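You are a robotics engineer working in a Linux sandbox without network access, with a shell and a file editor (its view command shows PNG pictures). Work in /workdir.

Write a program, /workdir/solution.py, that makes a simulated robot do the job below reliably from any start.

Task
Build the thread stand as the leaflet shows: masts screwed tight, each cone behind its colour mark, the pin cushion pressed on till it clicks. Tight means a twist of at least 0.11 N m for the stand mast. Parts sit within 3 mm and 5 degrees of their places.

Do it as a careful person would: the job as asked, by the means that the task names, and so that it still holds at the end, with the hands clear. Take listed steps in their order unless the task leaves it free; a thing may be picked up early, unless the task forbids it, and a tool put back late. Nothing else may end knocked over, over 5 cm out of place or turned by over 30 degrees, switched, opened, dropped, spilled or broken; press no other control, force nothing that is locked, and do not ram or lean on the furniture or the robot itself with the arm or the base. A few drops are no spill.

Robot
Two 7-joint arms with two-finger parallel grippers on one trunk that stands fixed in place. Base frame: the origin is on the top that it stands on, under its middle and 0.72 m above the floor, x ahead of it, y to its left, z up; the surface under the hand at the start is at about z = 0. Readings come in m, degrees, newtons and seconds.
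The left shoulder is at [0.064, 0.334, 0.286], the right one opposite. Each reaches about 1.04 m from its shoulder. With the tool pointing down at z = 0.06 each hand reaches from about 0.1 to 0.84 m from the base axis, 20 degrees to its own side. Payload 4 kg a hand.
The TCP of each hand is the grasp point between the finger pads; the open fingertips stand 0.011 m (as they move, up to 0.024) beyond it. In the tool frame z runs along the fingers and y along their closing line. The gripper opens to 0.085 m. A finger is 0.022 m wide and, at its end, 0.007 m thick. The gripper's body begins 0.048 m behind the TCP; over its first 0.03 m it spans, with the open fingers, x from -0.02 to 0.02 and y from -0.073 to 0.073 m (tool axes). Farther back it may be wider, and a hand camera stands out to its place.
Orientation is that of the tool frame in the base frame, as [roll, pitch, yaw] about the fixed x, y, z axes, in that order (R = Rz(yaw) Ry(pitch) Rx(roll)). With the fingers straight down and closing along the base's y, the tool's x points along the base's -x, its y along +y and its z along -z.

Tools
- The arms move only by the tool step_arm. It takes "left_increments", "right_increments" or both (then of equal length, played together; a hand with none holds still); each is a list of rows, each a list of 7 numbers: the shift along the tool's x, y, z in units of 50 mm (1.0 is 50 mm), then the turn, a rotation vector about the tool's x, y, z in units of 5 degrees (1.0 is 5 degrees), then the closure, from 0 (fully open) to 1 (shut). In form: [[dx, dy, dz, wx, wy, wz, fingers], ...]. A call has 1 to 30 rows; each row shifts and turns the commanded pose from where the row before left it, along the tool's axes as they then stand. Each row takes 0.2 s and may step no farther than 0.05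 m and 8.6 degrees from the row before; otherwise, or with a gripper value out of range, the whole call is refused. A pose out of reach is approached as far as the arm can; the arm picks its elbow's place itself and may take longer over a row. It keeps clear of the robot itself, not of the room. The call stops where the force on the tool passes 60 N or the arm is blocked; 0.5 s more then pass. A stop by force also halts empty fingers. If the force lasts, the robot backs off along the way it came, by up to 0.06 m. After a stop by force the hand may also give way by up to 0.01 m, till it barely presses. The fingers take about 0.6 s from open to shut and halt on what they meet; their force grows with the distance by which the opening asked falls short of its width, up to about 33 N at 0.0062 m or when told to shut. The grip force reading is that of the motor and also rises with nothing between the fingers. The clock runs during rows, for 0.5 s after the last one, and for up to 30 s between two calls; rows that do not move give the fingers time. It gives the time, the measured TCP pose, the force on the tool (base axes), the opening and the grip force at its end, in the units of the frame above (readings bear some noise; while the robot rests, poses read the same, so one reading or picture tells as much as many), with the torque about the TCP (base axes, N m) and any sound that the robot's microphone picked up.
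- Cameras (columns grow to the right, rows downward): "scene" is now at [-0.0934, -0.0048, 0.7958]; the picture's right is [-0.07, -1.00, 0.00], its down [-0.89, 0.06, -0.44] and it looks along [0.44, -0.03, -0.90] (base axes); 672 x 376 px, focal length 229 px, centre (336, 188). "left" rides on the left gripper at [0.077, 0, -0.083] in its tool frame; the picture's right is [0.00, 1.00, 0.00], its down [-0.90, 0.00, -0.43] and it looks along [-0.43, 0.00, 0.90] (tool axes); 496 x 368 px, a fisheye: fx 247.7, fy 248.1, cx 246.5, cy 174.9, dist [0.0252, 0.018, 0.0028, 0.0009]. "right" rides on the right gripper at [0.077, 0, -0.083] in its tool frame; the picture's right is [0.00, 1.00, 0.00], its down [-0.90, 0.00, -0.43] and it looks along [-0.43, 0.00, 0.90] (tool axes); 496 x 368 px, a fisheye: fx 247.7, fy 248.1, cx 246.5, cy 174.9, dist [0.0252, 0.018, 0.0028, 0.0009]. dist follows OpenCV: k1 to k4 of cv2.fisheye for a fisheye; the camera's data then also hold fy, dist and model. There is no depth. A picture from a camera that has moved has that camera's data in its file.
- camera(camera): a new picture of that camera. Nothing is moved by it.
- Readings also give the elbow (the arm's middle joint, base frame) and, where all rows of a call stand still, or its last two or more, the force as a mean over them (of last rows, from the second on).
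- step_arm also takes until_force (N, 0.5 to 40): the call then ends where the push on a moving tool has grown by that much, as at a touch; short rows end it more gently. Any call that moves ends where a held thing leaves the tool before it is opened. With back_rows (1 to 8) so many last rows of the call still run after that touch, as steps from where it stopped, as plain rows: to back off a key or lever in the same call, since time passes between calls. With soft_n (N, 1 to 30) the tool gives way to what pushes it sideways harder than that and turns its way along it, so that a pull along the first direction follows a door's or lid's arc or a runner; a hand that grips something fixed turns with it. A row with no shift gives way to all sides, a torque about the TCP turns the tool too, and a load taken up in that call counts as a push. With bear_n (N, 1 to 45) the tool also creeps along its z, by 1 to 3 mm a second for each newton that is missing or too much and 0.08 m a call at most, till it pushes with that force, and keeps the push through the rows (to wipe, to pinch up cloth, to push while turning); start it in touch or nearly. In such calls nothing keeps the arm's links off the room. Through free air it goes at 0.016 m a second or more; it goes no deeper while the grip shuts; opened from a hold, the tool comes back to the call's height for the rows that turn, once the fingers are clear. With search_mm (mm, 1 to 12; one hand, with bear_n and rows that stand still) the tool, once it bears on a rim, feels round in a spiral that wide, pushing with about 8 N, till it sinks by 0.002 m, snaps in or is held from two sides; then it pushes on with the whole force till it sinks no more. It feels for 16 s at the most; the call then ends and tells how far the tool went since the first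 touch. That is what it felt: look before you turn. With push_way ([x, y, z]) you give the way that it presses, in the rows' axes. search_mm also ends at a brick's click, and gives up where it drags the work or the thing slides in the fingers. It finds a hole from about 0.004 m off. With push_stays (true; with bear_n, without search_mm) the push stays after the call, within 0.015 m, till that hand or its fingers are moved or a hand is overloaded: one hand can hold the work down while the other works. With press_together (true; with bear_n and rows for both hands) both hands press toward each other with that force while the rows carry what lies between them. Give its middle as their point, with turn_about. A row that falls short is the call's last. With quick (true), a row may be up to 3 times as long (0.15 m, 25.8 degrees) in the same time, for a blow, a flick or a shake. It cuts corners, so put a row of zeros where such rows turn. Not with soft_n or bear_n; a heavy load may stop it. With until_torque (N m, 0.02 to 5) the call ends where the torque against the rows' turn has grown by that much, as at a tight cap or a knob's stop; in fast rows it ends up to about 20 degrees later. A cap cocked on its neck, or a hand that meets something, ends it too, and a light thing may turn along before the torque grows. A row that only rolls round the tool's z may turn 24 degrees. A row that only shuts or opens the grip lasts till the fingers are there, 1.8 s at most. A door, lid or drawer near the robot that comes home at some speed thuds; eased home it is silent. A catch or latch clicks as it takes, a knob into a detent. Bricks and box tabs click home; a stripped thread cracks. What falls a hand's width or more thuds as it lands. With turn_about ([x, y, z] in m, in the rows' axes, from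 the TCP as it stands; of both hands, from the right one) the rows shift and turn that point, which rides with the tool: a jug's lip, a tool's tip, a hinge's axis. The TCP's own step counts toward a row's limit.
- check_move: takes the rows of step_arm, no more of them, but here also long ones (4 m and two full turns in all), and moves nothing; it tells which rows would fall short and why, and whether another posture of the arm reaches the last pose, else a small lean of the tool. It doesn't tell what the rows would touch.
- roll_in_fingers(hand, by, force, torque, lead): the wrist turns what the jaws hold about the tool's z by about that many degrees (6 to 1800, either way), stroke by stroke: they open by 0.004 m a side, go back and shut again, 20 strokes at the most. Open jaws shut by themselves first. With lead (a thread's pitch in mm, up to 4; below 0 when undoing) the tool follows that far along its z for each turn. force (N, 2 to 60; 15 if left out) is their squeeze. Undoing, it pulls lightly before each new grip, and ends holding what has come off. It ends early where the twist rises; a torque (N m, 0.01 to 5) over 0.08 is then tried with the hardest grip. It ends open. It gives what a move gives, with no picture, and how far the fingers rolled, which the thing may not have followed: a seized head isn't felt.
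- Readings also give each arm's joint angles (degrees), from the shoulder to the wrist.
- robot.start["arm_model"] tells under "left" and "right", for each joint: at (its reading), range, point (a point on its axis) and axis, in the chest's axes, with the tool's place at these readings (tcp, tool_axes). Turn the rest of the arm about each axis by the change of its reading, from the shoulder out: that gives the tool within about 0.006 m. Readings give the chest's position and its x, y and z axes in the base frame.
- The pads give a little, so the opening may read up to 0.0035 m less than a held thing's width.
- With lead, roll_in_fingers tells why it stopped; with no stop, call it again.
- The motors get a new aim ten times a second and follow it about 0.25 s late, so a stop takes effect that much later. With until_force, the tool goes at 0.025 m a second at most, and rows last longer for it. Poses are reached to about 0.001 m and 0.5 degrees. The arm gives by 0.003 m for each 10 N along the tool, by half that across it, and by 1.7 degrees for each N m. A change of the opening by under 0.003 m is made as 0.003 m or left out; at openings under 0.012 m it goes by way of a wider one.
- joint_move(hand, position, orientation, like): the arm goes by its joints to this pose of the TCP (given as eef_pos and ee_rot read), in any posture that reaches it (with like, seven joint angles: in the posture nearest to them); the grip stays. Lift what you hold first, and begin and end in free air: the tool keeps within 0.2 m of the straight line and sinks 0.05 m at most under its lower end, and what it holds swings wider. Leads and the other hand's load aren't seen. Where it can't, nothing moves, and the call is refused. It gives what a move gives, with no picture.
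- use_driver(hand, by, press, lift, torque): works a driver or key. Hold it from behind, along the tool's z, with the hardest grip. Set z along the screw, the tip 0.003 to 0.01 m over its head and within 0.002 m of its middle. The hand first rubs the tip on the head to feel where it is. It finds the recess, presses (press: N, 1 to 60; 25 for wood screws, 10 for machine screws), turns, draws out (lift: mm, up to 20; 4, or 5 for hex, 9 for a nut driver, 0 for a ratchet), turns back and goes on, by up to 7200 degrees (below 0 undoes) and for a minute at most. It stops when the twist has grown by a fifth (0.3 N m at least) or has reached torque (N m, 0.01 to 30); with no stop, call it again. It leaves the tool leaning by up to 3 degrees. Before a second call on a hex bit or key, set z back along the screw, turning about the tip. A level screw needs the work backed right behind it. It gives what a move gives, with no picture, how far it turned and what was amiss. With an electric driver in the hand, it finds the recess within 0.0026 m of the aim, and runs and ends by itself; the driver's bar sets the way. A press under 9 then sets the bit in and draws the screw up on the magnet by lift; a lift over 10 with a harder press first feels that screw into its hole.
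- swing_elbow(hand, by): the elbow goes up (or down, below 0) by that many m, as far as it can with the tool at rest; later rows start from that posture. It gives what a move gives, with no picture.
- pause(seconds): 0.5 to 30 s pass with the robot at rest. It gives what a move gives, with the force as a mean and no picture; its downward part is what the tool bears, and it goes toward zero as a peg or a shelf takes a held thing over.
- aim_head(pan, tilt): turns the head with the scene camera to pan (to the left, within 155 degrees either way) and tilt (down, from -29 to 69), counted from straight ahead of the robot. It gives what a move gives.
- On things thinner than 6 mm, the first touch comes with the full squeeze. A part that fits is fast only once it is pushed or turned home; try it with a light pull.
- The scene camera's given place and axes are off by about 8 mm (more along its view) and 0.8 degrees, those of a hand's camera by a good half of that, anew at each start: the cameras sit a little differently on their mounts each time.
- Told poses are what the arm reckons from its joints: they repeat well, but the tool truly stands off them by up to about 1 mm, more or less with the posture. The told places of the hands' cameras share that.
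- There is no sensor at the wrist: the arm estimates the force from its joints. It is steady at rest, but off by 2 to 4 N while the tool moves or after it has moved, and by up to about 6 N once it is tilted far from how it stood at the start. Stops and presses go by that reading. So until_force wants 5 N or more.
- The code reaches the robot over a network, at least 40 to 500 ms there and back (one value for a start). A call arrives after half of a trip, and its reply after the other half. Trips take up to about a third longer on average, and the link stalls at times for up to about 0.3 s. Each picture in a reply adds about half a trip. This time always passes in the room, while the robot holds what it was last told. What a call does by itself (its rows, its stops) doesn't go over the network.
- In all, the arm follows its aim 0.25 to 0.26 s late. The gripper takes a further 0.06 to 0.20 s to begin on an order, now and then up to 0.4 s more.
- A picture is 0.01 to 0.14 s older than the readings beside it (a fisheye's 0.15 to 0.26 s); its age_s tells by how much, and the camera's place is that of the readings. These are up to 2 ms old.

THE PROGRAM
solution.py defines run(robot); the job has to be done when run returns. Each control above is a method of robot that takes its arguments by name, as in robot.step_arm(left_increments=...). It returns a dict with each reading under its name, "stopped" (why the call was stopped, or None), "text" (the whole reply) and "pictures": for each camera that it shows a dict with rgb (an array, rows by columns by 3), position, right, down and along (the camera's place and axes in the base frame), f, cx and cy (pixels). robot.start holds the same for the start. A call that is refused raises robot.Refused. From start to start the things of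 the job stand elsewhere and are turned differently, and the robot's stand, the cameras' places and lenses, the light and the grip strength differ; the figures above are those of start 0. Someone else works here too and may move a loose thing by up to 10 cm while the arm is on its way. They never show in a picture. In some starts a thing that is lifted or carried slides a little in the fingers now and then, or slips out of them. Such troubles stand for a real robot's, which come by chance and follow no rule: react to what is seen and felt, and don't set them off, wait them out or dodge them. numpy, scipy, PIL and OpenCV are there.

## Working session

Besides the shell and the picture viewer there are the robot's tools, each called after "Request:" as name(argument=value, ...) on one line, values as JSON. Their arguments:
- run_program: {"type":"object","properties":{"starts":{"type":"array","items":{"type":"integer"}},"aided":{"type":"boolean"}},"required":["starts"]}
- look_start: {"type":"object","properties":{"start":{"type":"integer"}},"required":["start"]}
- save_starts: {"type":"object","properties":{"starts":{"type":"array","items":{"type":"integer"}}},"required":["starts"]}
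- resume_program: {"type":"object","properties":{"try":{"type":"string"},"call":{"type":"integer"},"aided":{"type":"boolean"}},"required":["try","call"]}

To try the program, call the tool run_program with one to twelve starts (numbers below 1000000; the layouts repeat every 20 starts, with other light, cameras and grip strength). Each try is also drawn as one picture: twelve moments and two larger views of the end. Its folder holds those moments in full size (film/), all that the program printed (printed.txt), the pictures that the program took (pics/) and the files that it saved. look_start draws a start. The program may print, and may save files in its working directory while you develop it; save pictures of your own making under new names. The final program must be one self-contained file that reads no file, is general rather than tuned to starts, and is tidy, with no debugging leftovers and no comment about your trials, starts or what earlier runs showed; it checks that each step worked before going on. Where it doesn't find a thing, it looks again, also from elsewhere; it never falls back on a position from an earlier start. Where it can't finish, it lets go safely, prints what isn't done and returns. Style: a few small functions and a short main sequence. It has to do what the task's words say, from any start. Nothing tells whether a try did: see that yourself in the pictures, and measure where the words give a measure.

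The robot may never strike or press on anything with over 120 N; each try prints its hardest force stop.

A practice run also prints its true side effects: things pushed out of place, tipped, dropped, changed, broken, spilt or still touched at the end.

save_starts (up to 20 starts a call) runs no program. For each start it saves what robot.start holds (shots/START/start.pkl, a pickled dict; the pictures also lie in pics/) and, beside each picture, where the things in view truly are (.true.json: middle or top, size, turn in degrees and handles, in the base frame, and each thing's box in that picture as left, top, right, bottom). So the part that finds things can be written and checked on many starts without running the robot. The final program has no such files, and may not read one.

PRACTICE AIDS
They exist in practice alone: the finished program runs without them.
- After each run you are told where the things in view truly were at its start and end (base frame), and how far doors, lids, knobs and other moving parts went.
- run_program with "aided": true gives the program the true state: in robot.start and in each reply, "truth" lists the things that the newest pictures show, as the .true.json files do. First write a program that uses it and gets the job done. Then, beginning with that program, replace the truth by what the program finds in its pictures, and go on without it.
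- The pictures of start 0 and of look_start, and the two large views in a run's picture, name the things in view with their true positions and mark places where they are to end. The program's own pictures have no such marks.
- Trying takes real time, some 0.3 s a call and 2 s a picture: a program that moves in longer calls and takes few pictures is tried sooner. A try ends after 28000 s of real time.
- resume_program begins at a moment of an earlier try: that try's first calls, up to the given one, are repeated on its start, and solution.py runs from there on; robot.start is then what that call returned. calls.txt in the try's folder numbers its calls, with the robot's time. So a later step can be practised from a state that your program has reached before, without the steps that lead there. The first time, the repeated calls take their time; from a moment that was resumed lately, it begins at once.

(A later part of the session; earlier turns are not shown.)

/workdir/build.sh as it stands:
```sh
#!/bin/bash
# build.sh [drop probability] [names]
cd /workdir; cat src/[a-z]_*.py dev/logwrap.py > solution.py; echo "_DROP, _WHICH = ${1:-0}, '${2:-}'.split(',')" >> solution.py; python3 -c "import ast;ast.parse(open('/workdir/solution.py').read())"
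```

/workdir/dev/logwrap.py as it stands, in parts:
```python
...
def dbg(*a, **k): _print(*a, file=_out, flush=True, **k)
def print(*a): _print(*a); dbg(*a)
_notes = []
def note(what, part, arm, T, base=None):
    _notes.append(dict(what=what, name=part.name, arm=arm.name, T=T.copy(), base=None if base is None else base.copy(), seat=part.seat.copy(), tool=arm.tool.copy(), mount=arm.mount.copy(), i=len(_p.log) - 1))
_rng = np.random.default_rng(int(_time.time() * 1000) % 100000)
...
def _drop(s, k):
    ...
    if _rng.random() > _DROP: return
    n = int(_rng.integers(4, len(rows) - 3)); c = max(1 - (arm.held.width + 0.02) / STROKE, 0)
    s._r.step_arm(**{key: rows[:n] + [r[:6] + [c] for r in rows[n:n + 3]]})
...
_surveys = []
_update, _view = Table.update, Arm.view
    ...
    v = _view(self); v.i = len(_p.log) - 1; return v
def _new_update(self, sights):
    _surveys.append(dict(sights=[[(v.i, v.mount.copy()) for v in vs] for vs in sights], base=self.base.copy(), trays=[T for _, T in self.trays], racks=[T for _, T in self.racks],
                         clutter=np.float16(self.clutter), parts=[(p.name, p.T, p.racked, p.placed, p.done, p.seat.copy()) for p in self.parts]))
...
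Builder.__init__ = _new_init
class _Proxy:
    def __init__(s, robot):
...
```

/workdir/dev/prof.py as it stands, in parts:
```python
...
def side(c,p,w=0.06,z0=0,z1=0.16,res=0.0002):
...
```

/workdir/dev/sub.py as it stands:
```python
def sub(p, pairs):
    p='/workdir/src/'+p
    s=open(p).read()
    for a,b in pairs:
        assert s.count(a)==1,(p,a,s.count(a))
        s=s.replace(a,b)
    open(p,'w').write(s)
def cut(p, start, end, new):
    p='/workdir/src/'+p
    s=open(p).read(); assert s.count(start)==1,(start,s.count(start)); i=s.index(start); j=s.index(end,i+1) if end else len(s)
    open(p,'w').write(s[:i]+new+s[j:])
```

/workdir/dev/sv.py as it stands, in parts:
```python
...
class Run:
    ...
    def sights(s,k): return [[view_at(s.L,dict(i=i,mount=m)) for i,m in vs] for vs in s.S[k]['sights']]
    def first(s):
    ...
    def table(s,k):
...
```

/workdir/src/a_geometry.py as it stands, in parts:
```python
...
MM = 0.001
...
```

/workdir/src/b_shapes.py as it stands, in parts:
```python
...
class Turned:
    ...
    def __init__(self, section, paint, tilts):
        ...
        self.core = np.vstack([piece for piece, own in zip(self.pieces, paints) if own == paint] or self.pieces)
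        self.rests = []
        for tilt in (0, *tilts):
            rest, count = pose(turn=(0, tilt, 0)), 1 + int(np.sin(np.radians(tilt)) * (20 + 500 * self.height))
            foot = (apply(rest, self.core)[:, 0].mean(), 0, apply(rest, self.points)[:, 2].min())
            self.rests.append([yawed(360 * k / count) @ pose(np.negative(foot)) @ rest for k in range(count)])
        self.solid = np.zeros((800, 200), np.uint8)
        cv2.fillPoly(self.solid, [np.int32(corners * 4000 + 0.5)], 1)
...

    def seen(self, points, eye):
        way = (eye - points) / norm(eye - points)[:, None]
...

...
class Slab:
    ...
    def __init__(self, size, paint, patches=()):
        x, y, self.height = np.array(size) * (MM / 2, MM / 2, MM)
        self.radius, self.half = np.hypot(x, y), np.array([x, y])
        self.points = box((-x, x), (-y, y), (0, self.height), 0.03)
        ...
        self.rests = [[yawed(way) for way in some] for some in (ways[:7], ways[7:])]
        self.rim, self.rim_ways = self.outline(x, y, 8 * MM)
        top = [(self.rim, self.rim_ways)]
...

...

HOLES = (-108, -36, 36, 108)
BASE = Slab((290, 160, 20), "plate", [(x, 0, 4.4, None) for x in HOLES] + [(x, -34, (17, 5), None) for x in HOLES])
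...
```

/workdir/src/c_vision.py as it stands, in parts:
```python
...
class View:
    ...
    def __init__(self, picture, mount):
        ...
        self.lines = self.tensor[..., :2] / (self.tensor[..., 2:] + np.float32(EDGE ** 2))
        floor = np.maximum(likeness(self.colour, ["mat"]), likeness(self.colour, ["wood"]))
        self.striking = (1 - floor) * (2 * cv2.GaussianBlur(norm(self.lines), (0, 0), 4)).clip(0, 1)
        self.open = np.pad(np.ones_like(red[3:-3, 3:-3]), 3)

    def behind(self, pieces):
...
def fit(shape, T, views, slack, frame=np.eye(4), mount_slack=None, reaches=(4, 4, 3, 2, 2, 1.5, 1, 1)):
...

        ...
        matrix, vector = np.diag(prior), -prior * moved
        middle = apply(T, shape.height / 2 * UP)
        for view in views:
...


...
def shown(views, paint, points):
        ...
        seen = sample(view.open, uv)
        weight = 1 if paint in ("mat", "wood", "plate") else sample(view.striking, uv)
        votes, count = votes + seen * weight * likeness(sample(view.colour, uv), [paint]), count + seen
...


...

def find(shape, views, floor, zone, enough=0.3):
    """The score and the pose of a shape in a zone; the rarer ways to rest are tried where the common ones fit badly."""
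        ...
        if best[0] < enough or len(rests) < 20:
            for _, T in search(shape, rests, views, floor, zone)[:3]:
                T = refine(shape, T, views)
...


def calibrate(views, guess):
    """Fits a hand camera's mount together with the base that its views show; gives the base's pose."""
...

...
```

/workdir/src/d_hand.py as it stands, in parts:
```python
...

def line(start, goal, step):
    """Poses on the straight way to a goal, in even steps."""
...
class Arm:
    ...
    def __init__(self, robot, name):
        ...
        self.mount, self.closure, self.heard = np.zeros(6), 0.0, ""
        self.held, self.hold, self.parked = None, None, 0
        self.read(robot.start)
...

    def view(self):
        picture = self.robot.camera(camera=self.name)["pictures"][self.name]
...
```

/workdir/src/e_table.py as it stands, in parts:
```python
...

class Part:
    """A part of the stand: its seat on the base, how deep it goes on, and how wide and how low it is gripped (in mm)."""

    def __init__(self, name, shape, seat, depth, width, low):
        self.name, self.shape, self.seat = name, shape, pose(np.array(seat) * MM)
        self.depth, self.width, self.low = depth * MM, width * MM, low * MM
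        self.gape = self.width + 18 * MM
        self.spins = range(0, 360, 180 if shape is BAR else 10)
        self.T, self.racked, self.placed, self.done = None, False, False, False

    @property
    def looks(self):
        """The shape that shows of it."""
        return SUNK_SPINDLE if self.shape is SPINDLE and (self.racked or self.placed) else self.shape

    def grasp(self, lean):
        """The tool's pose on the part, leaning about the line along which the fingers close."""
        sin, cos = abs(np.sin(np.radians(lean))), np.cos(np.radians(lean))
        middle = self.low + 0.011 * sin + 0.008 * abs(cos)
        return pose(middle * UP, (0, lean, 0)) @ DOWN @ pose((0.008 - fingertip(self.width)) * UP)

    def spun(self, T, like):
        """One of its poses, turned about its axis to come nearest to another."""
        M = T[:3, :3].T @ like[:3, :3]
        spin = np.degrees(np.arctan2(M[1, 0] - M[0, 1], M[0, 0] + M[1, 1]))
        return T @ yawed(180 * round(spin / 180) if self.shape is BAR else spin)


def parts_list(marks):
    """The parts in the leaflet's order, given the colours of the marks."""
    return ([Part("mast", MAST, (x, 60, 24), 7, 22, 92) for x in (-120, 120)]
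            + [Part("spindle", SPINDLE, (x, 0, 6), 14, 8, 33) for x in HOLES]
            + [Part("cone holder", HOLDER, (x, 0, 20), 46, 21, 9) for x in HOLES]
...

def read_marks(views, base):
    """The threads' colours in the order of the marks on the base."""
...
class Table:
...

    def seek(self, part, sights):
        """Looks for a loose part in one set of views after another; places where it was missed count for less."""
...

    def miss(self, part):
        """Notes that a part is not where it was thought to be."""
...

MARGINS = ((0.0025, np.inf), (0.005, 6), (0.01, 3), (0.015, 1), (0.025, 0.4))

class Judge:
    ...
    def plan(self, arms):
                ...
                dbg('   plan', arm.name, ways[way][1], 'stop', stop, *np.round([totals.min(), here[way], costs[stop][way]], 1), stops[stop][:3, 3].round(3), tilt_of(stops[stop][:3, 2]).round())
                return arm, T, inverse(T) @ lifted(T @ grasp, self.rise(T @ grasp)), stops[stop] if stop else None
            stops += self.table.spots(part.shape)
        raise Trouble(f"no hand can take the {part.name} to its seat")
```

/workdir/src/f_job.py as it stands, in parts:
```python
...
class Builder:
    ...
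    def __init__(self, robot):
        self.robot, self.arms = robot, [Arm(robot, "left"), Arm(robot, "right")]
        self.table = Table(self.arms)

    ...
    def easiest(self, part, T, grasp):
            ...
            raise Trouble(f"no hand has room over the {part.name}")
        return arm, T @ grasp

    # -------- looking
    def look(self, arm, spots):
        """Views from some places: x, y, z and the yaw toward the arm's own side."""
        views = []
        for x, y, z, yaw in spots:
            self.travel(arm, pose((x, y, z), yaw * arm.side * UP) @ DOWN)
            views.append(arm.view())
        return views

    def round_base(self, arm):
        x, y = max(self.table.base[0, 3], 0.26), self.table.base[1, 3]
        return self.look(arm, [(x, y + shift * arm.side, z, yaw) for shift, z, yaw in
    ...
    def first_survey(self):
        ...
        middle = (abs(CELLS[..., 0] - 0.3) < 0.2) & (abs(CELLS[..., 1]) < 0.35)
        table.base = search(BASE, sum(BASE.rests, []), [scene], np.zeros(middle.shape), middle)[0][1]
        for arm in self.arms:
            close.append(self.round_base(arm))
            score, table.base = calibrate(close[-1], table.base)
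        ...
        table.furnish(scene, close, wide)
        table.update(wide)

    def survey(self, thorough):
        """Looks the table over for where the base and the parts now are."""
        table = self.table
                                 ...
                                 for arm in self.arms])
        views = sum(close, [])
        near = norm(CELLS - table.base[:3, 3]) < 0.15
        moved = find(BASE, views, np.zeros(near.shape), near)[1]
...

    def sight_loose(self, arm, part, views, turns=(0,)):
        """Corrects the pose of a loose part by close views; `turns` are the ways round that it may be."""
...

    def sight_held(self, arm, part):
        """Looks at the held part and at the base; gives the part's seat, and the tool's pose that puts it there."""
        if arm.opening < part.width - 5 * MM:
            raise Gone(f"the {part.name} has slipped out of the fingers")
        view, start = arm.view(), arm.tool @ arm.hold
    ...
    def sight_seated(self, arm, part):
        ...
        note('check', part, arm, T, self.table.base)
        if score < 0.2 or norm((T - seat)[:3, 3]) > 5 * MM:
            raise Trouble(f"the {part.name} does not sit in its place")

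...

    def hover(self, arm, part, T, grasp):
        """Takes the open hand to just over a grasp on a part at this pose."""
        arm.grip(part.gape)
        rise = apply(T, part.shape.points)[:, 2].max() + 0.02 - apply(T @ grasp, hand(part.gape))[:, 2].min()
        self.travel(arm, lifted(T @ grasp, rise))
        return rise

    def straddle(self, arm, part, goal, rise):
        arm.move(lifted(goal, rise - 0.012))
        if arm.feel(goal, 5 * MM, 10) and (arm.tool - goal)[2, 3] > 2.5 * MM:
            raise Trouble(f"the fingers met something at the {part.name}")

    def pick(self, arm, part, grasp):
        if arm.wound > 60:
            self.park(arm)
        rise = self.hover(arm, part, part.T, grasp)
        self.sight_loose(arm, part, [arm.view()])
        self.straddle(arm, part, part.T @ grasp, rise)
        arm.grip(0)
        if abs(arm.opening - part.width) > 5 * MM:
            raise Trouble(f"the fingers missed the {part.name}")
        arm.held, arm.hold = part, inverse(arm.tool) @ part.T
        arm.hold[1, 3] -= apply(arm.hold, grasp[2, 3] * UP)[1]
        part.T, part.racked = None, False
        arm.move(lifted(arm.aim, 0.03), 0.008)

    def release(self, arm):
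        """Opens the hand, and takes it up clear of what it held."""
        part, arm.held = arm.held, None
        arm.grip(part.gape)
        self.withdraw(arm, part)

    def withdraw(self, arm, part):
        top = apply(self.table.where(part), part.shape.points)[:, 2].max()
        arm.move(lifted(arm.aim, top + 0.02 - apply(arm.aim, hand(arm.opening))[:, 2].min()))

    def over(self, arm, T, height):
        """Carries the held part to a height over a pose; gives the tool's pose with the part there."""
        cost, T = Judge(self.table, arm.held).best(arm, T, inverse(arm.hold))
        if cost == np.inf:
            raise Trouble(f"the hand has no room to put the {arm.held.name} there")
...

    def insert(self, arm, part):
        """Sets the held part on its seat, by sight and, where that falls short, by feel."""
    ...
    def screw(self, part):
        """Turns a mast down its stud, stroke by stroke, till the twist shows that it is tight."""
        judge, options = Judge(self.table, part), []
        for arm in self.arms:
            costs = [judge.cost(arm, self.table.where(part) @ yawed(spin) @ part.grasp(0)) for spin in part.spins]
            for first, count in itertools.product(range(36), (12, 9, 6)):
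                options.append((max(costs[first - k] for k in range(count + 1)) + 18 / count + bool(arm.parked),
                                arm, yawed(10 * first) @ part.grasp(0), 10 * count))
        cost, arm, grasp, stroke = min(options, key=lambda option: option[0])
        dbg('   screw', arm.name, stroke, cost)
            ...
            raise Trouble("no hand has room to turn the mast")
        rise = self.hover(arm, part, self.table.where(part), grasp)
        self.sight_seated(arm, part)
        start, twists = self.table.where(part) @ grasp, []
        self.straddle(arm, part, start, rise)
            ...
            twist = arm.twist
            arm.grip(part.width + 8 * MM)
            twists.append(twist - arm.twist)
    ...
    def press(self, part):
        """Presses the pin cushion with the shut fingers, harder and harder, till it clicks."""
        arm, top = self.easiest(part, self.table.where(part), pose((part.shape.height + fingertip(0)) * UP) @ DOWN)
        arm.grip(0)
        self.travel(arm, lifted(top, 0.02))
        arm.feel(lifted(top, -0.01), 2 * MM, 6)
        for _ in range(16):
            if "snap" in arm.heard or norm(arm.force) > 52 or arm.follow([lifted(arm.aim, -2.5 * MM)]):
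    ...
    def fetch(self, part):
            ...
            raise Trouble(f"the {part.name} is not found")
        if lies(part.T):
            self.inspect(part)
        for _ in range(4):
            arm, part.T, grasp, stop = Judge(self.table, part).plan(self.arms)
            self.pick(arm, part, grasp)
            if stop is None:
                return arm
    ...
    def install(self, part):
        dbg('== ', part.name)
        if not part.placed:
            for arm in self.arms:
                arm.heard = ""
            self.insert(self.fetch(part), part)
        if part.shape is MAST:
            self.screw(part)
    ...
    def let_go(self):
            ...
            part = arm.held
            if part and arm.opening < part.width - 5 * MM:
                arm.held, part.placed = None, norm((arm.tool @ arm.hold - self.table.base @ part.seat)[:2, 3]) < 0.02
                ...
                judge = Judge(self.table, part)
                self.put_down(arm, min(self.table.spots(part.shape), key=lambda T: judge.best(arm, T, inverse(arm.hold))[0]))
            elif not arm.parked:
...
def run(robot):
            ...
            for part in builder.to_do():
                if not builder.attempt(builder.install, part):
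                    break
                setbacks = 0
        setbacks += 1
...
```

View /tmp/s.png

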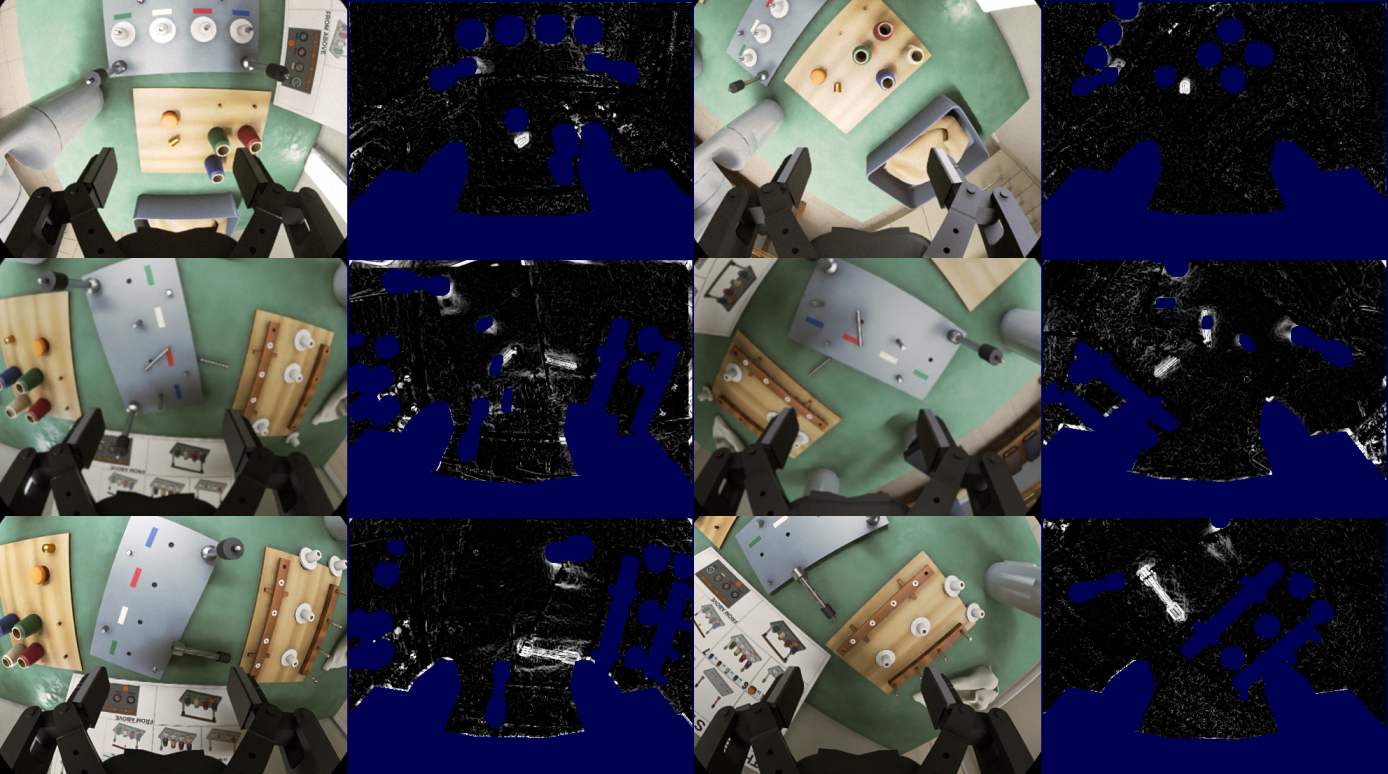

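```bash
cd /workdir && cp -r src /tmp/src_ctx5 && cd dev && cat > e1.py <<'E'
from sub import *
sub('b_shapes.py',[
("self.radius, self.half = np.hypot(x, y), np.array([x, y])","self.radius = np.hypot(x, y)"),
("""        self.rests = []
        for tilt in (0, *tilts):
            rest, count = pose(turn=(0, tilt, 0)), 1 + int(np.sin(np.radians(tilt)) * (20 + 500 * self.height))
            foot = (apply(rest, self.core)[:, 0].mean(), 0, apply(rest, self.points)[:, 2].min())
            self.rests.append([yawed(360 * k / count) @ pose(np.negative(foot)) @ rest for k in range(count)])
""","""        self.rests = [self.resting(tilt) for tilt in (0, *tilts)]
        self.attitudes = [T for tilt in range(0, 181, 10) for T in self.resting(tilt)]
"""),
("""    def seen(self, points, eye):""","""    def resting(self, tilt):
        \"\"\"Its poses all round when it rests on the origin at some tilt.\"\"\"
        rest, count = pose(turn=(0, tilt, 0)), 1 + int(np.sin(np.radians(tilt)) * (20 + 500 * self.height))
        foot = (apply(rest, self.core)[:, 0].mean(), 0, apply(rest, self.points)[:, 2].min())
        return [yawed(360 * k / count) @ pose(np.negative(foot)) @ rest for k in range(count)]

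    def seen(self, points, eye):"""),
("""        self.rim, self.rim_ways = self.outline""","""        self.attitudes = [yawed(way) @ pose(turn=(0, tilt, 0)) for way in ways[::2] for tilt in range(-40, 41, 4)]
        self.rim, self.rim_ways = self.outline"""),
])
sub('c_vision.py',[
("""        floor = np.maximum(likeness(self.colour, ["mat"]), likeness(self.colour, ["wood"]))
        self.striking = (1 - floor) * (2 * cv2.GaussianBlur(norm(self.lines), (0, 0), 4)).clip(0, 1)
        self.open = np.pad(np.ones_like(red[3:-3, 3:-3]), 3)
""","""        self.odd = 1 - np.maximum(likeness(self.colour, ["mat"]), likeness(self.colour, ["wood"]))
        self.open = np.pad(np.ones_like(red[3:-3, 3:-3]), 3)

    def striking(self):
        return self.odd * (2 * cv2.GaussianBlur(norm(self.lines), (0, 0), 4)).clip(0, 1)

    def since(self, earlier):
        \"\"\"The same view with those edges dimmed that an earlier view from the same place showed as well.\"\"\"
        view, ground = copy.copy(self), self.eye * (1, 1, 0) + box((-0.15, 0.15), (-0.15, 0.15), (0.01, 0.01), 0.1)
        warp = cv2.findHomography(earlier.project(ground), self.project(ground))[0]
        old = cv2.warpPerspective(earlier.lines * earlier.open[..., None], warp, self.open.shape[::-1])
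        same = np.max([(np.roll(old, shift, (0, 1)) * self.lines).sum(-1) for shift in grid((-1, 0, 1), (-1, 0, 1))], 0)
        view.lines = self.lines * (1 - same / (norm(self.lines) ** 2 + 1e-9)).clip(0.25, 1)[..., None]
        return view
"""),
("sample(view.striking, uv)","sample(view.striking(), uv)"),
("""def find(shape, views, floor, zone, enough=0.3):""","""def find(shape, views, floor, zone, enough=0.4):"""),
("search(shape, rests, views, floor, zone)[:3]:","search(shape, rests, views, floor, zone)[:5]:"),
("""def calibrate(views""","""def locate(shape, guess, views, floor):
    \"\"\"The score and the pose of a shape near a guess, whether it rests on the floor map or leans on something.\"\"\"
    middle, moves, tries = middle_of(shape, guess), 3 * MM * grid(range(-5, 6), range(-5, 6), range(-3, 4)), []
    best = find(shape, views, floor, norm(CELLS[..., :2] - middle[:2]) < 0.03, 1)
    for T in shape.attitudes:
        T = pose(middle - middle_of(shape, T)) @ T
        scores = agreement(shape, T, views, moves)
        tries.append((scores.max(), pose(moves[scores.argmax()]) @ T))
    for _, T in sorted(tries, key=lambda entry: -entry[0])[:12]:
        T = fit(shape, T, views, (0.005, 0.005, 0.005, 8, 8, 8))
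        best = max(best, (0.85 * agreement(shape, T, views)[0], T), key=lambda entry: entry[0])
    return best


def calibrate(views"""),
("middle = apply(T, shape.height / 2 * UP)","middle = middle_of(shape, T)"),
])
sub('b_shapes.py',[("""HOLES = (-108""","""def middle_of(shape, T):
    return apply(T, shape.height / 2 * UP)


HOLES = (-108""")])
E
python3 e1.py && cat > t21.py <<'E'
from sv import *
for d,k in (('017_start20',1),('017_start3',1),('017_start3',2),('017_start6',1),('017_start1',1)):
    R=Run(d); t0=R.table(0); t1=R.table(1)
    t0.update(R.sights(0)) if 0 else None
    for p,x in zip(t0.parts,t0.parts): pass
    # first poses from the truth of the first views
    F=R.first(); things=[]
    for n,s in (('mast',MAST),('spindle',SPINDLE),('cone holder',HOLDER),('thimble',THIMBLE),('cushion',CUSHION),('twist cone',CONES['red'])):
        things+=[(s,pose(np.array(x['centre'])-s.height/2*UP)) for x in true_of([F],n)]
    F=[f.behind([apply(T,p) for s,T in things for p in s.pieces]) for f in F]
    t=R.table(k); S=R.sights(k); lost=[p for p in t.parts if not p.done][0]; lost.T=None; lost.placed=False
    print(d,lost.name,[x['centre'] for x in true_of(S,lost.name)])
    floor, zone = t.floor(), np.float32(cv2.dilate(t.heights(), disc(CELL)) == 0)
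    for vs in S:
        tt=time.time(); vs=[t.unhidden(v.since(min(F,key=lambda f:abs(f.told-v.told).sum()))) for v in vs]
        sc,T=find(lost.shape,vs,floor,zone)
        if T is not None: print('  ',round(sc,2),middle_of(lost.shape,T)*1000,tilt_of(T[:3,2]).round(),round(time.time()-tt,1))
E
OMP_NUM_THREADS=1 python3 t21.py
```

```text
017_start20 thimble [[0.262, -0.426, 0.017]]
   0.2 [ 403.58 -241.77   28.6 ] [-65.  65.   0.] 2.2
   0.33 [ 263.   -426.27   16.62] [-55.  74.   0.] 1.5
   0.34 [ 448.44 -399.34   16.58] [-65.  65.   0.] 1.5
   0.47 [ 260.76 -425.72   16.74] [-56.  73.   0.] 2.1
017_start3 spindle [[0.36, -0.058, 0.036], [0.298, -0.062, 0.024], [0.36, 0.295, 0.038], [0.43, 0.295, 0.038]]
   0.29 [300.48 -59.51  21.27] [93. 24.  0.] 2.8
   0.29 [298.9 -60.7  24.1] [88. 16.  0.] 1.9
   0.26 [299.91 -61.52  24.07] [88. 16.  0.] 1.9
   0.32 [299.88 -63.08  23.99] [-89. -16.   0.] 2.7
017_start3 spindle [[0.36, -0.058, 0.036], [0.286, -0.071, 0.024], [0.223, -0.103, 0.036], [0.289, 0.038, 0.004]]
   0.41 [289.52  39.28   4.04] [ 89. -14.   0.] 2.9
   0.28 [289.62  38.75   4.07] [ 89. -12.   0.] 2.0
   0.3 [291.22  37.61   4.11] [-89.  13.   0.] 1.9
   0.24 [292.96  33.8    3.98] [90. -6.  0.] 2.7
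017_start6 mast [[0.209, 0.041, 0.089], [0.394, 0.063, 0.021]]
   0.15 [390.92  60.78  11.86] [-87.  27.   0.] 5.4
   0.37 [393.66  62.23  20.52] [-98.  24.   0.] 5.2
   0.16 [414.37 147.31  10.88] [ 82. -23.   0.] 5.2
   0.15 [394.03  61.05  11.78] [-89.  18.   0.] 7.5
017_start1 cone holder [[0.189, 0.211, 0.024], [0.145, -0.126, 0.036], [0.384, 0.246, 0.024], [0.489, 0.233, 0.021]]
   0.56 [382.98 245.7   25.62] [0. 0. 0.] 1.6
   0.49 [382.52 243.28  27.5 ] [ 0. -0.  0.] 1.9
   0.43 [382.63 242.96  25.76] [ 0. -0.  0.] 1.9
   0.05 [177.18 -91.23  36.33] [-21. 113.   0.] 5.7
```

```bash
cd /workdir/dev && cat > e2.py <<'E'
from sub import *
cut('e_table.py','class Part:','def parts_list','''class Part:
    """A part of the stand: its seat on the base, how deep it goes on, and how wide and how low it is gripped (in mm).

    `holds` are further widths and heights at which it can be taken when it lies.
    """

    def __init__(self, name, shape, seat, depth, width, low, holds=()):
        self.name, self.shape, self.seat = name, shape, pose(np.array(seat) * MM)
        self.depth, self.holds = depth * MM, np.array([(width, low), *holds]) * MM
        self.spins = range(0, 360, 180 if shape is BAR else 10)
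        self.T, self.racked, self.placed, self.done = None, False, False, False

    @property
    def looks(self):
        """The shape that shows of it."""
        return SUNK_SPINDLE if self.shape is SPINDLE and (self.racked or self.placed) else self.shape

    def grasp(self, lean=0, hold=0, spare=18 * MM):
        """A grasp on it that leans about the line along which the fingers close."""
        width, low = self.holds[hold]
        sin, cos = abs(np.sin(np.radians(lean))), np.cos(np.radians(lean))
        tool = pose((low + 0.011 * sin + 0.008 * abs(cos)) * UP, (0, lean, 0)) @ DOWN
        return Grasp(tool @ pose((0.008 - fingertip(width)) * UP), width, width + spare)

    def spun(self, T, like):
        """One of its poses, turned about its axis to come nearest to another."""
        M = T[:3, :3].T @ like[:3, :3]
        spin = np.degrees(np.arctan2(M[1, 0] - M[0, 1], M[0, 0] + M[1, 1]))
        return T @ yawed(180 * round(spin / 180) if self.shape is BAR else spin)


''')
E
grep -n "width\|gape\|grasp" ../src/d_hand.py ../src/e_table.py ../src/f_job.py logwrap.py | wc -l
```

```text
48
```

```bash
cd /workdir/dev && cat > e2.py <<'E'
from sub import *
cut('e_table.py','class Part:','def read_marks','''class Part:
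    """A part of the stand: its seat on the base, how deep it goes on, and where it is gripped (all in mm).

    A hold is a width and the height of the fingertips. The first one serves to seat it, the others only to free it.
    """

    def __init__(self, name, shape, seat, depth, *holds):
        self.name, self.shape, self.seat = name, shape, pose(np.array(seat) * MM)
        self.depth, self.holds = depth * MM, np.array(holds) * MM
        self.spins = range(0, 360, 180 if shape is BAR else 10)
        self.T, self.racked, self.doubted, self.placed, self.done = None, False, False, False, False

    @property
    def looks(self):
        """The shape that shows of it."""
        return SUNK_SPINDLE if self.shape is SPINDLE and (self.racked or self.placed) else self.shape

    def grasp(self, lean=0, hold=0, spare=18 * MM):
        """A grasp on it that leans about the line along which the fingers close."""
        width, low = self.holds[hold]
        sin, cos = abs(np.sin(np.radians(lean))), np.cos(np.radians(lean))
        tool = pose((low + 0.011 * sin + 0.008 * abs(cos)) * UP, (0, lean, 0)) @ DOWN
        effort = (min(abs(lean), 60) / 25) ** 2 + 2 * bool(hold) + 4 * (spare < 0.01)
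        seating = min(lean / 10 + 2, 0) ** 2 + max(lean / 5 - 2, 0) if -35 < lean < 25 and not hold else np.inf
        return Grasp(tool @ pose((0.008 - fingertip(width)) * UP), width, width + spare, effort, seating)

    def cramped_grasps(self):
        """Further grasps for a part that lies close to others: elsewhere along it, opened less, or end to end."""
        holds, spares, length = range(len(self.holds)), (18 * MM, 7 * MM), self.shape.height
        grasps = [self.grasp(*way) for way in itertools.product((-120, -90, -60, 60, 90, 120), holds, spares)]
        ends = [pose(length / 2 * UP, (side, 0, 0)) @ pose((0.008 - fingertip(length)) * UP) for side in (-90, 90)]
        return grasps + [Grasp(tool, length, length + spare, 14) for tool in ends for spare in spares if length < 0.067]

    def spun(self, T, like):
        """One of its poses, turned about its axis to come nearest to another."""
        M = T[:3, :3].T @ like[:3, :3]
        spin = np.degrees(np.arctan2(M[1, 0] - M[0, 1], M[0, 0] + M[1, 1]))
        return T @ yawed(180 * round(spin / 180) if self.shape is BAR else spin)

    def twins(self, T):
        """The poses that it takes for this one: a spindle's two ends are alike."""
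        return [T] + [T @ pose(SPINDLE.height * UP, (180, 0, 0))] * (self.shape is SPINDLE)


def parts_list(marks):
    """The parts in the leaflet's order, given the colours of the marks."""
    return ([Part("mast", MAST, (x, 60, 24), 7, (22, 92), (11, 65), (11, 35), (25, 0)) for x in (-120, 120)]
            + [Part("spindle", SPINDLE, (x, 0, 6), 14, (8, 33), (8, 19), (8, 44)) for x in HOLES]
            + [Part("cone holder", HOLDER, (x, 0, 20), 46, (21, 9), (46, -8)) for x in HOLES]
            + [Part("thimble", THIMBLE, (72, -58, 20), 16, (18, 5))]
            + [Part("pin cushion", CUSHION, (-72, -58, 20), 10, (37, 6))]
            + [Part(f"{mark} cone", CONES[mark], (x, 0, 25), 41, (38.5, 31), (43, 8), (36, 47))
               for x, mark in zip(HOLES, marks)]
            + [Part("guide bar", BAR, (0, 60, 146), 12, (22, -4))])


''')
cut('e_table.py','    def seek(','    def miss(','''    def layers(self, part):
        """The height maps that a loose part may rest on, each with the zone where it may."""
        floor, heights = self.floor(), self.heights(but=part)
        free = cv2.dilate(heights, disc(CELL)) == 0
        if part.shape is BAR:
            return (floor + BLOCK.height, free), (floor, free)
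        return (floor, free), (np.maximum(floor, heights), ~free & (heights < floor + 0.016))

    def seek(self, part, sights):
        """Looks for a loose part in one set of views after another; places where it was missed count for less."""
        odds, best = np.ones_like(self.clutter), (0.05, None)
        for point in [point for shape, point in self.misses if shape is part.shape]:
            odds[norm(CELLS[..., :2] - point[:2]) < 0.025] *= 0.6
        sights = [[self.unhidden(view) for view in views] for views in sights[::1 if part.shape in (BAR, HOLDER, SPINDLE) else -1]]
        for (floor, zone), views in itertools.product(self.layers(part), sights):
            if best[0] < 0.35:
                best = max(best, find(part.shape, views, floor, zone * odds), key=lambda entry: entry[0])
        part.T, part.racked, part.doubted = best[1], False, part.doubted or best[0] < 0.35
        dbg('found', part.name, round(best[0], 2), *([] if part.T is None else [middle_of(part.shape, part.T).round(4), tilt_of(part.T[:3, 2]).round()]))

''')
cut('e_table.py','MARGINS = ',None,'''MARGINS = ((0, np.inf), (0.0025, 12), (0.005, 6), (0.01, 3), (0.015, 1), (0.025, 0.4))


class Judge:
    """Rates grasps on a part, by the arm's ease, the hand's room and earlier trouble there."""

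    def __init__(self, table, part):
        heights, self.table, self.part = table.heights(but=part), table, part
        self.floor = cv2.dilate(table.floor(), disc(CELL))
        self.maps = [(cv2.dilate(np.where(heights > 0, heights + margin, -1), disc(margin)), cost) for margin, cost in MARGINS]
        self.maps.append((self.floor, np.inf))

    def raised(self, T, grasp):
        """The tool's pose for a grasp, raised till the fingertips clear the floor, within what still grips."""
        tool = T @ grasp.tool
        most = abs(tool[2, :3]) @ (0.011, 0, 0.008) - 2 * MM
        return lifted(tool, np.clip(sunk(apply(tool, grasp.tips), self.floor) + MM, 0, most))

    def cost(self, arm, T, grasp):
        tool = T @ grasp.tool
        cost = max(arm.strain(tool), arm.strain(lifted(tool, 0.12))) + (tool[2, 1] / 0.25) ** 2
        if cost < np.inf:
            points = apply(self.raised(T, grasp), grasp.cloud)
            cells = cells_of(points)
            cost += sum(fine for heights, fine in self.maps if (heights[cells] > points[:, 2]).any())
            cost += sum(12 * np.exp(-norm((tool - bad)[:2, 3]) / 0.04 - ((tool - bad)[:3, :3] ** 2).sum()) for bad in arm.shunned)
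        return cost + grasp.effort

    def best(self, arm, T, grasp):
        """The cost of a grasp on the part at this pose for its best spin, and the part's pose with that spin."""
        if lies(T):
            way = np.arctan2(grasp.tool[1, 2], grasp.tool[0, 2])
            poses = [T @ yawed(np.degrees(np.arctan2(-T[2, 1], -T[2, 0]) - way)) for T in self.part.twins(T)]
        else:
            poses = [T @ yawed(spin) for spin in self.part.spins]
        costs = np.array([self.cost(arm, T, grasp) for T in poses])
        costs += 0.2 * sum((np.roll(costs, k) - grasp.effort).clip(0, 6) for k in (-1, 1)) if len(costs) > 2 else 0
        return costs.min(), poses[costs.argmin()]

    def plan(self, arms):
        """How to take the part: the arm, the part's pose, the grasp, and where to put it down first, if anywhere."""
        part, seat = self.part, self.table.base @ self.part.seat
        plain, leaning = ([part.grasp(lean) for lean in range(-most, most + 1, 10)] for most in (30, 140))
        for grasps, enough in ((plain, 9), (leaning, 45), (leaning + part.cramped_grasps(), np.inf)):
            ways, stops = list(itertools.product(arms, grasps)), [seat] + self.table.spots(part.shape) * (grasps is not plain)
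            here, *costs = np.array([[self.best(arm, T, grasp)[0] for arm, grasp in ways] for T in [part.T] + stops])
            costs[0] += [grasp.seating for _, grasp in ways]
            legs = (np.array(costs)[:, None] + costs).min(-1) + 8
            onward = np.r_[0, np.minimum(legs[0], (legs + legs[0]).min(1))[1:]]
            totals = here + costs + onward[:, None] + [max(-15 * arm.side * part.T[1, 3], 0) for arm, _ in ways]
            if totals.min() < enough:
                stop, way = np.unravel_index(totals.argmin(), totals.shape)
                arm, grasp = ways[way]
                T = self.best(arm, part.T, grasp)[1]
                dbg('   plan', arm.name, round(tilt_of(-grasp.tool[:3, 2])[1]), 'stop', stop, *np.round([totals.min(), here[way], costs[stop][way]], 1), stops[stop][:3, 3].round(3), tilt_of(stops[stop][:3, 2]).round(), 'w', grasp.width, grasp.gape)
                return arm, T, grasp.moved(inverse(T) @ self.raised(T, grasp)), stops[stop] if stop else None
        raise Trouble(f"no hand can take the {part.name} to its seat")

    def viewpoints(self, arms, point):
        """An arm, and three tool poses from which its camera sees a point closely and from different sides."""
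        heights, eye = self.maps[0][0], (0.077, 0, -0.083)
        looks = [Grasp(DOWN @ pose((-0.015, 0, -back)), STROKE, STROKE, 25 * back) for back in (0.07, 0.11, 0.16)]
        ways = [(pose(point, tilt) @ yawed(yaw), look, norm(tilt) / 25) for tilt in [0 * UP, *circle(25, 0, 6)]
                for yaw in range(0, 360, 30) for look in looks]
        rays = np.array([apply(T @ look.tool, eye) - point for T, look, _ in ways])
        hidden = [3 * (sunk(point + np.outer(np.linspace(0.1, 1, 30), ray), heights) > 0) for ray in rays]
        rays, tours = rays / norm(rays)[:, None], []
        for arm in arms:
            costs, total, tools = np.add([self.cost(arm, T, look) + effort for T, look, effort in ways], hidden), 0, []
            for _ in range(3):
                total, (T, look, _) = total + costs.min(), ways[costs.argmin()]
                tools.append(T @ look.tool)
                costs += 8 * np.exp(-(norm(rays - rays[costs.argmin()]) / 0.6) ** 2)
            tours.append((total, arm, sorted(tools, key=lambda tool: arm.split(tool)[6])))
        total, arm, tools = min(tours, key=lambda tour: tour[0])
        if total == np.inf:
            raise Trouble(f"no hand has room over the {self.part.name}")
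        return arm, tools
''')
sub('d_hand.py',[("""def line(start""","""class Grasp:
    \"\"\"The tool's pose on a part, the width that it grips and how wide it opens; what it costs, and more so at a seat.\"\"\"

    def __init__(self, tool, width, gape, effort=0, seating=np.inf):
        self.tool, self.width, self.gape, self.effort, self.seating = tool, width, gape, effort, seating
        self.cloud, self.tips = hand(gape), np.vstack(fingers(width)[:2])

    def moved(self, tool):
        return Grasp(tool, self.width, self.gape)


def line(start"""),
("self.held, self.hold, self.parked = None, None, 0","self.held, self.grasp, self.parked = None, None, 0"),
("""    def view(self):""","""    @property
    def hold(self):
        \"\"\"The held part's pose in the tool's frame.\"\"\"
        return inverse(self.grasp.tool)

    def empty(self):
        return self.opening < self.grasp.width - 5 * MM

    def view(self):"""),
])
sub('f_job.py',[
("self.table = Table(self.arms)","self.table, self.hub, self.first = Table(self.arms), None, {}"),
("""        \"\"\"The arm that best reaches a grasp on a pose, with any spin, and its tool's pose there.\"\"\"""","""        \"\"\"The arm that best reaches a grasp on a pose, and that pose with the best spin.\"\"\""""),
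("return arm, T @ grasp\n","return arm, T\n"),
("""        \"\"\"Views from some places: x, y, z and the yaw toward the arm's own side.\"\"\"
        views = []
        for x, y, z, yaw in spots:
            self.travel(arm, pose((x, y, z), yaw * arm.side * UP) @ DOWN)
            views.append(arm.view())
        return views
""","""        \"\"\"Views from some places (x, y, z and the yaw toward the arm's own side), with what is new brought out.\"\"\"
        views = []
        for x, y, z, yaw in spots:
            self.travel(arm, pose((x, y, z), yaw * arm.side * UP) @ DOWN)
            view = arm.view()
            view.spot = x, y, z, yaw * arm.side
            views.append(view.since(self.first[view.spot]) if view.spot in self.first else view)
        return views
"""),
("x, y = max(self.table.base[0, 3], 0.26), self.table.base[1, 3]","x, y = max(self.hub[0], 0.26), self.hub[1]"),
("""np.zeros(middle.shape), middle)[0][1]
""","""np.zeros(middle.shape), middle)[0][1]
        self.hub = table.base[:2, 3]
"""),
("""        table.update(wide)

""","""        table.update(wide)
        self.first = {view.spot: table.unhidden(view) for view in sum(close + wide, [])}

"""),
("""        views = sum(close, [])
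""","""        views = [view.plain for view in sum(close, [])]
"""),
])
sub('c_vision.py',[("""        view.lines = self.lines * (1 - same""","""        view.plain, view.lines = self, self.lines * (1 - same""")])
cut('f_job.py','    def sight_loose(','    def sight_held(','''    def sight_loose(self, arm, part):
        """Corrects the pose of a standing part by a close view."""
        views, moves = self.table.facing([arm.view()], part, part.T), grid(*[np.arange(-12, 12.1) * MM] * 2, [0])
        scores = agreement(part.looks, part.T, views, moves, False) * (1 - 10 * norm(moves))
        T = refine(part.looks, pose(moves[scores.argmax()]) @ part.T, views)
        score = agreement(part.looks, T, views, by_paint=False)[0]
        dbg('   sharpen', part.name, round(score, 2), ((T - part.T)[:3, 3] / MM).round(1), tilt_of(T[:3, 2]).round(1))
        note('sharpen', part, arm, T)
        if score < 0.25:
            self.table.miss(part)
        part.T = part.spun(T, part.T)

    def inspect(self, part):
        """Looks closely at a loose part from three sides, for its exact place and for which end is which."""
        arm, tools = Judge(self.table, part).viewpoints(self.arms, middle_of(part.shape, part.T))
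        arm.grip(STROKE)
        views = []
        for tool in tools:
            self.travel(arm, tool)
            views.append(arm.view())
        score, T = locate(part.shape, part.T, self.table.facing(views, part, part.T), self.table.layers(part))
        dbg('   inspect', part.name, round(score, 2), (middle_of(part.shape, T) / MM).round(1), ((middle_of(part.shape, T) - middle_of(part.shape, part.T)) / MM).round(1), tilt_of(T[:3, 2]).round(1))
        note('inspect', part, arm, T, table=self.table)
        if score < 0.25:
            self.table.miss(part)
        part.T, part.doubted = max(part.twins(T), key=lambda T: T[2, 2]), False

''')
sub('c_vision.py',[("def locate(shape, guess, views, floor):","def locate(shape, guess, views, layers):"),
("whether it rests on the floor map or leans on something","whether it rests on one of the layers or leans on something"),
("""    best = find(shape, views, floor, norm(CELLS[..., :2] - middle[:2]) < 0.03, 1)
""","""    found = [find(shape, views, floor, zone & (norm(CELLS[..., :2] - middle[:2]) < 0.03), 1) for floor, zone in layers]
"""),
("""        best = max(best, (0.85 * agreement(shape, T, views)[0], T), key=lambda entry: entry[0])
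    return best
""","""        found.append((0.85 * agreement(shape, T, views)[0], T))
    return max(found, key=lambda entry: entry[0])
""")])
sub('f_job.py',[("if arm.opening < part.width - 5 * MM:\n            raise Gone","if arm.empty():\n            raise Gone"),
("""        if score < 0.2 or norm((T - seat)[:3, 3]) > 5 * MM:
""","""        if score < 0.25 or norm((T - seat)[:3, 3]) > 5 * MM:
            part.T, part.placed = seat, part.shape is MAST
""")])
cut('f_job.py','    def hover(','    def insert(','''    def hover(self, arm, part, T, grasp):
        """Takes the open hand to just over a grasp on a part at this pose."""
        arm.grip(grasp.gape)
        rise = apply(T, part.shape.points)[:, 2].max() + 0.02 - apply(T @ grasp.tool, grasp.cloud)[:, 2].min()
        self.travel(arm, lifted(T @ grasp.tool, rise))
        return rise

    def straddle(self, arm, part, goal, rise):
        arm.move(lifted(goal, rise - 0.012))
        if arm.feel(goal, 5 * MM, 10) and (arm.tool - goal)[2, 3] > 4 * MM:
            raise Trouble(f"the fingers met something at the {part.name}")

    def pick(self, arm, part, grasp):
        if arm.wound > 60:
            self.park(arm)
        rise = self.hover(arm, part, part.T, grasp)
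        if part.T[2, 2] > 0.9:
            self.sight_loose(arm, part)
        self.straddle(arm, part, part.T @ grasp.tool, rise)
        arm.grip(0)
        if abs(arm.opening - grasp.width) > 5 * MM:
            raise Trouble(f"the fingers missed the {part.name}")
        hold = inverse(arm.tool) @ part.T
        hold[1, 3] -= apply(hold, grasp.tool[2, 3] * UP)[1]
        arm.held, arm.grasp = part, grasp.moved(inverse(hold))
        arm.move(lifted(arm.aim, 0.03), 0.008)
        part.T, part.racked = None, False

    def release(self, arm):
        """Opens the hand, and takes it up clear of what it held."""
        part, arm.held = arm.held, None
        arm.grip(arm.grasp.gape)
        self.withdraw(arm, part)

    def withdraw(self, arm, part):
        top = apply(self.table.where(part), part.shape.points)[:, 2].max()
        arm.move(lifted(arm.aim, top + 0.02 - apply(arm.aim, hand(arm.opening))[:, 2].min()))

    def over(self, arm, T, height):
        """Carries the held part to a height over a pose; gives the tool's pose with the part there."""
        cost, T = Judge(self.table, arm.held).best(arm, T, arm.grasp)
        if cost == np.inf:
            raise Trouble(f"the hand has no room to put the {arm.held.name} there")
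        self.travel(arm, lifted(T @ arm.grasp.tool, height))
        return T @ arm.grasp.tool

    def put_down(self, arm, T):
        """Lowers the held part to a pose till it touches, and lets it go."""
        goal = self.over(arm, T, 0.02)
        for force in (6, 8):
            if (arm.tool - goal)[2, 3] > 2 * MM:
                arm.feel(lifted(goal, -0.012), 2 * MM, force)
        dbg('   put', arm.held.name, 'short', round((arm.tool - goal)[2, 3] / MM, 1), arm.force)
        arm.held.T = goal @ arm.hold
        self.release(arm)

''')
sub('f_job.py',[
("""        judge, options = Judge(self.table, part), []
""","""        judge, grasp, options = Judge(self.table, part), part.grasp(), []
"""),
("judge.cost(arm, self.table.where(part) @ yawed(spin) @ part.grasp(0))","judge.cost(arm, self.table.where(part) @ yawed(spin), grasp)"),
("arm, yawed(10 * first) @ part.grasp(0), 10 * count))","arm, yawed(10 * first), 10 * count))"),
("cost, arm, grasp, stroke = min","cost, arm, spin, stroke = min"),
("self.hover(arm, part, self.table.where(part), grasp)","self.hover(arm, part, self.table.where(part) @ spin, grasp)"),
("self.table.where(part) @ grasp, []","self.table.where(part) @ spin @ grasp.tool, []"),
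("arm.grip(part.width + 8 * MM)","arm.grip(grasp.width + 8 * MM)"),
("""        arm.grip(part.gape)
        self.withdraw""","""        arm.grip(grasp.gape)
        self.withdraw"""),
("""        arm, top = self.easiest(part, self.table.where(part), pose((part.shape.height + fingertip(0)) * UP) @ DOWN)
        arm.grip(0)
        self.travel(arm, lifted(top, 0.02))
        arm.feel(lifted(top, -0.01), 2 * MM, 6)
""","""        fist = Grasp(pose((part.shape.height + fingertip(0)) * UP) @ DOWN, 0, 0)
        arm, T = self.easiest(part, self.table.where(part), fist)
        self.hover(arm, part, T, fist)
        arm.feel(lifted(T @ fist.tool, -0.01), 2 * MM, 6)
"""),
("""        arm.grip(part.gape)
        self.sight_seated""","""        arm.grip(part.grasp().gape)
        self.sight_seated"""),
("""        if lies(part.T):
            self.inspect(part)
        for _ in range(4):
""","""        for _ in range(4):
            if lies(part.T) or part.doubted and not part.racked:
                self.inspect(part)
"""),
("""        if not part.placed:
            for arm in self.arms:
                arm.heard = ""
            self.insert(self.fetch(part), part)
""","""        if part.placed:
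            arm, T = self.easiest(part, self.table.where(part), part.grasp())
            self.hover(arm, part, T, part.grasp())
            self.sight_seated(arm, part)
        else:
            for arm in self.arms:
                arm.heard = ""
            self.insert(self.fetch(part), part)
"""),
("if part and arm.opening < part.width - 5 * MM:","if part and arm.empty():"),
("key=lambda T: judge.best(arm, T, inverse(arm.hold))[0]))","key=lambda T: judge.best(arm, T, arm.grasp)[0] + 5 * lies(T)))"),
("""                if not builder.attempt(builder.install, part):
""","""                if not builder.attempt(builder.install, part):
                    part.doubted = True
"""),
])
sub('f_job.py',[("""            view.spot = x, y, z, yaw * arm.side
""","""            view.plain, view.spot = view, (x, y, z, yaw * arm.side)
""")])
sub('c_vision.py',[("view.plain, view.lines = self, self.lines * (1 - same","view.lines = self.lines * (1 - same")])
s=open('logwrap.py').read()
s=s.replace("def note(what, part, arm, T, base=None):","def _state(t):\n    return dict(base=t.base.copy(), trays=[T for _, T in t.trays], racks=[T for _, T in t.racks], clutter=np.float16(t.clutter), parts=[(p.name, p.T, p.racked, p.placed, p.done, p.seat.copy()) for p in t.parts])\ndef note(what, part, arm, T, base=None, table=None):")
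s=s.replace("_notes.append(dict(what=what,","_notes.append(dict(table=table and _state(table), index=_B.table.parts.index(part), what=what,")
s=s.replace("arm.held.width","arm.grasp.width")
i=s.index("    _surveys.append("); j=s.index("    _update(self, sights)")
s=s[:i]+"    _surveys.append(dict(sights=[[(v.i, v.mount.copy()) for v in vs] for vs in sights], **_state(self)))\n"+s[j:]
s=s.replace("class _Proxy:","""_attempt, _fails = Builder.attempt, {}
def _new_attempt(self, step, *a):
    ok = _attempt(self, step, *a)
    if not ok and step.__name__ == 'install' and _DROP:
        _fails[a[0]] = _fails.get(a[0], 0) + 1
        if _fails[a[0]] >= 4:
            print('GAVE UP', a[0].name); _attempt(self, self.let_go); a[0].placed = False; _given.append(a[0]); return True
    return ok
_given = []
Builder.attempt = _new_attempt
Builder.to_do = lambda self: [p for p in self.table.parts if not p.done and p not in _given]
class _Proxy:""")
open('logwrap.py','w').write(s)
E
python3 e2.py && cd .. && ./build.sh && python3 dev/names.py; sed -n '/def survey/,/def sight_base/p' src/f_job.py
```

```text
unused []
never read ['call']
    def survey(self, thorough):
        """Looks the table over for where the base and the parts now are."""
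        table = self.table
        if not table.parts:
            return self.first_survey()
        close, far, wide = zip(*[(self.round_base(arm), self.overview(arm, OUTSKIRTS * thorough), self.overview(arm, OVERVIEW))
                                 for arm in self.arms])
        views = [view.plain for view in sum(close, [])]
        near = norm(CELLS - table.base[:3, 3]) < 0.15
        moved = find(BASE, views, np.zeros(near.shape), near)[1]
        moved = moved @ yawed(180 * (moved[:3, 0] @ table.base[:3, 0] < 0))
        table.base = max((refine(BASE, T, views) for T in (table.base, moved)), key=lambda T: agreement(BASE, T, views)[0])
        table.base = level(table.base)
        dbg('base', table.base[:2, 3], agreement(BASE, table.base, views).round(2))
        table.update([views for views in (far[0], wide[0], close[0], close[1], wide[1], far[1]) if views])

    def sight_base(self, view):
```

```bash
cd /workdir/dev && cat > t22.py <<'E'
from sv import *
for d,k,T in (('017_start20',1,(260.76,-425.72,16.74,-56,73)),('017_start3',1,(299.88,-63.08,23.99,-89,-16)),('017_start3',2,(289.52,39.28,4.04,89,-14)),('017_start6',1,(393.66,62.23,20.52,-98,24))):
    R=Run(d); t=R.table(k); p=[p for p in t.parts if not p.done][0]; p.placed=False
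    p.T=pose(np.array(T[:3])*MM,(*T[3:],0))@pose(-p.shape.height/2*UP)
    t0=time.time(); J=Judge(t,p); arm,tools=J.viewpoints(R.arms,middle_of(p.shape,p.T)); print(d,p.name,arm.name,[(T[:3,3]*1000).round().tolist()+arm.split(T)[3:].round().tolist() for T in tools],round(time.time()-t0,1))
    t0=time.time(); J.plan(R.arms); print(round(time.time()-t0,1))
    t0=time.time(); sc,TT=locate(p.shape,p.T,t.facing(R.sights(k)[2][:3],p,p.T),t.layers(p)); print('locate',round(sc,2),middle_of(p.shape,TT)*1000,tilt_of(TT[:3,2]),len(p.shape.attitudes),round(time.time()-t0,1))
E
OMP_NUM_THREADS=1 python3 t22.py
```

```text
017_start20 thimble right [[261.0, -442.0, 87.0, 25.0, 0.0, 0.0, 90.0], [275.0, -418.0, 87.0, -12.0, 22.0, 0.0, 210.0], [261.0, -441.0, 127.0, 0.0, 0.0, 0.0, 270.0]] 0.2
   plan right 60 stop 35 58.7 32.3 16.3 [0.31 0.17 0.01] [0. 0. 0.] w 0.018000000000000002 0.025
10.5
locate 0.32 [ 265.62 -427.32    6.08] [-44.66  12.72   0.  ] 372 3.8
017_start3 spindle left [[286.0, -71.0, 94.0, 13.0, -22.0, 0.0, 30.0], [292.0, -81.0, 93.0, 25.0, 0.0, 0.0, 120.0], [287.0, -71.0, 94.0, 0.0, 0.0, 0.0, 210.0]] 0.3
   plan right 40 stop 29 20.7 4.4 3.6 [0.21 0.39 0.  ] [0. 0. 0.] w 0.008 0.026000000000000002
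4.7
locate 0.39 [299.83 -61.81  23.97] [88.48 16.49  0.  ] 583 5.4
017_start3 spindle right [[303.0, 31.0, 74.0, 13.0, 22.0, 0.0, 150.0], [290.0, 24.0, 74.0, 0.0, 0.0, 0.0, 270.0], [276.0, 47.0, 74.0, -12.0, -22.0, 0.0, 330.0]] 0.3
   plan right 60 stop 29 32.6 7.5 9.4 [0.21 0.39 0.  ] [0. 0. 0.] w 0.008 0.026000000000000002
4.6
locate 0.37 [291.2   37.73   4.06] [ 89.15 -12.37   0.  ] 583 5.4
017_start6 mast left [[380.0, 54.0, 90.0, 13.0, -22.0, 0.0, 30.0], [386.0, 75.0, 91.0, 0.0, 0.0, 0.0, 120.0], [394.0, 78.0, 90.0, -25.0, 0.0, 0.0, 270.0]] 0.3
   plan right 90 stop 17 34.7 10.3 15.3 [0.1  0.19 0.  ] [0. 0. 0.] w 0.022 0.04
3.6
locate 0.27 [392.49  63.45  20.48] [-97.73  24.43   0.  ] 1030 17.5<string>:513: RuntimeWarning: invalid value encountered in sqrt
```

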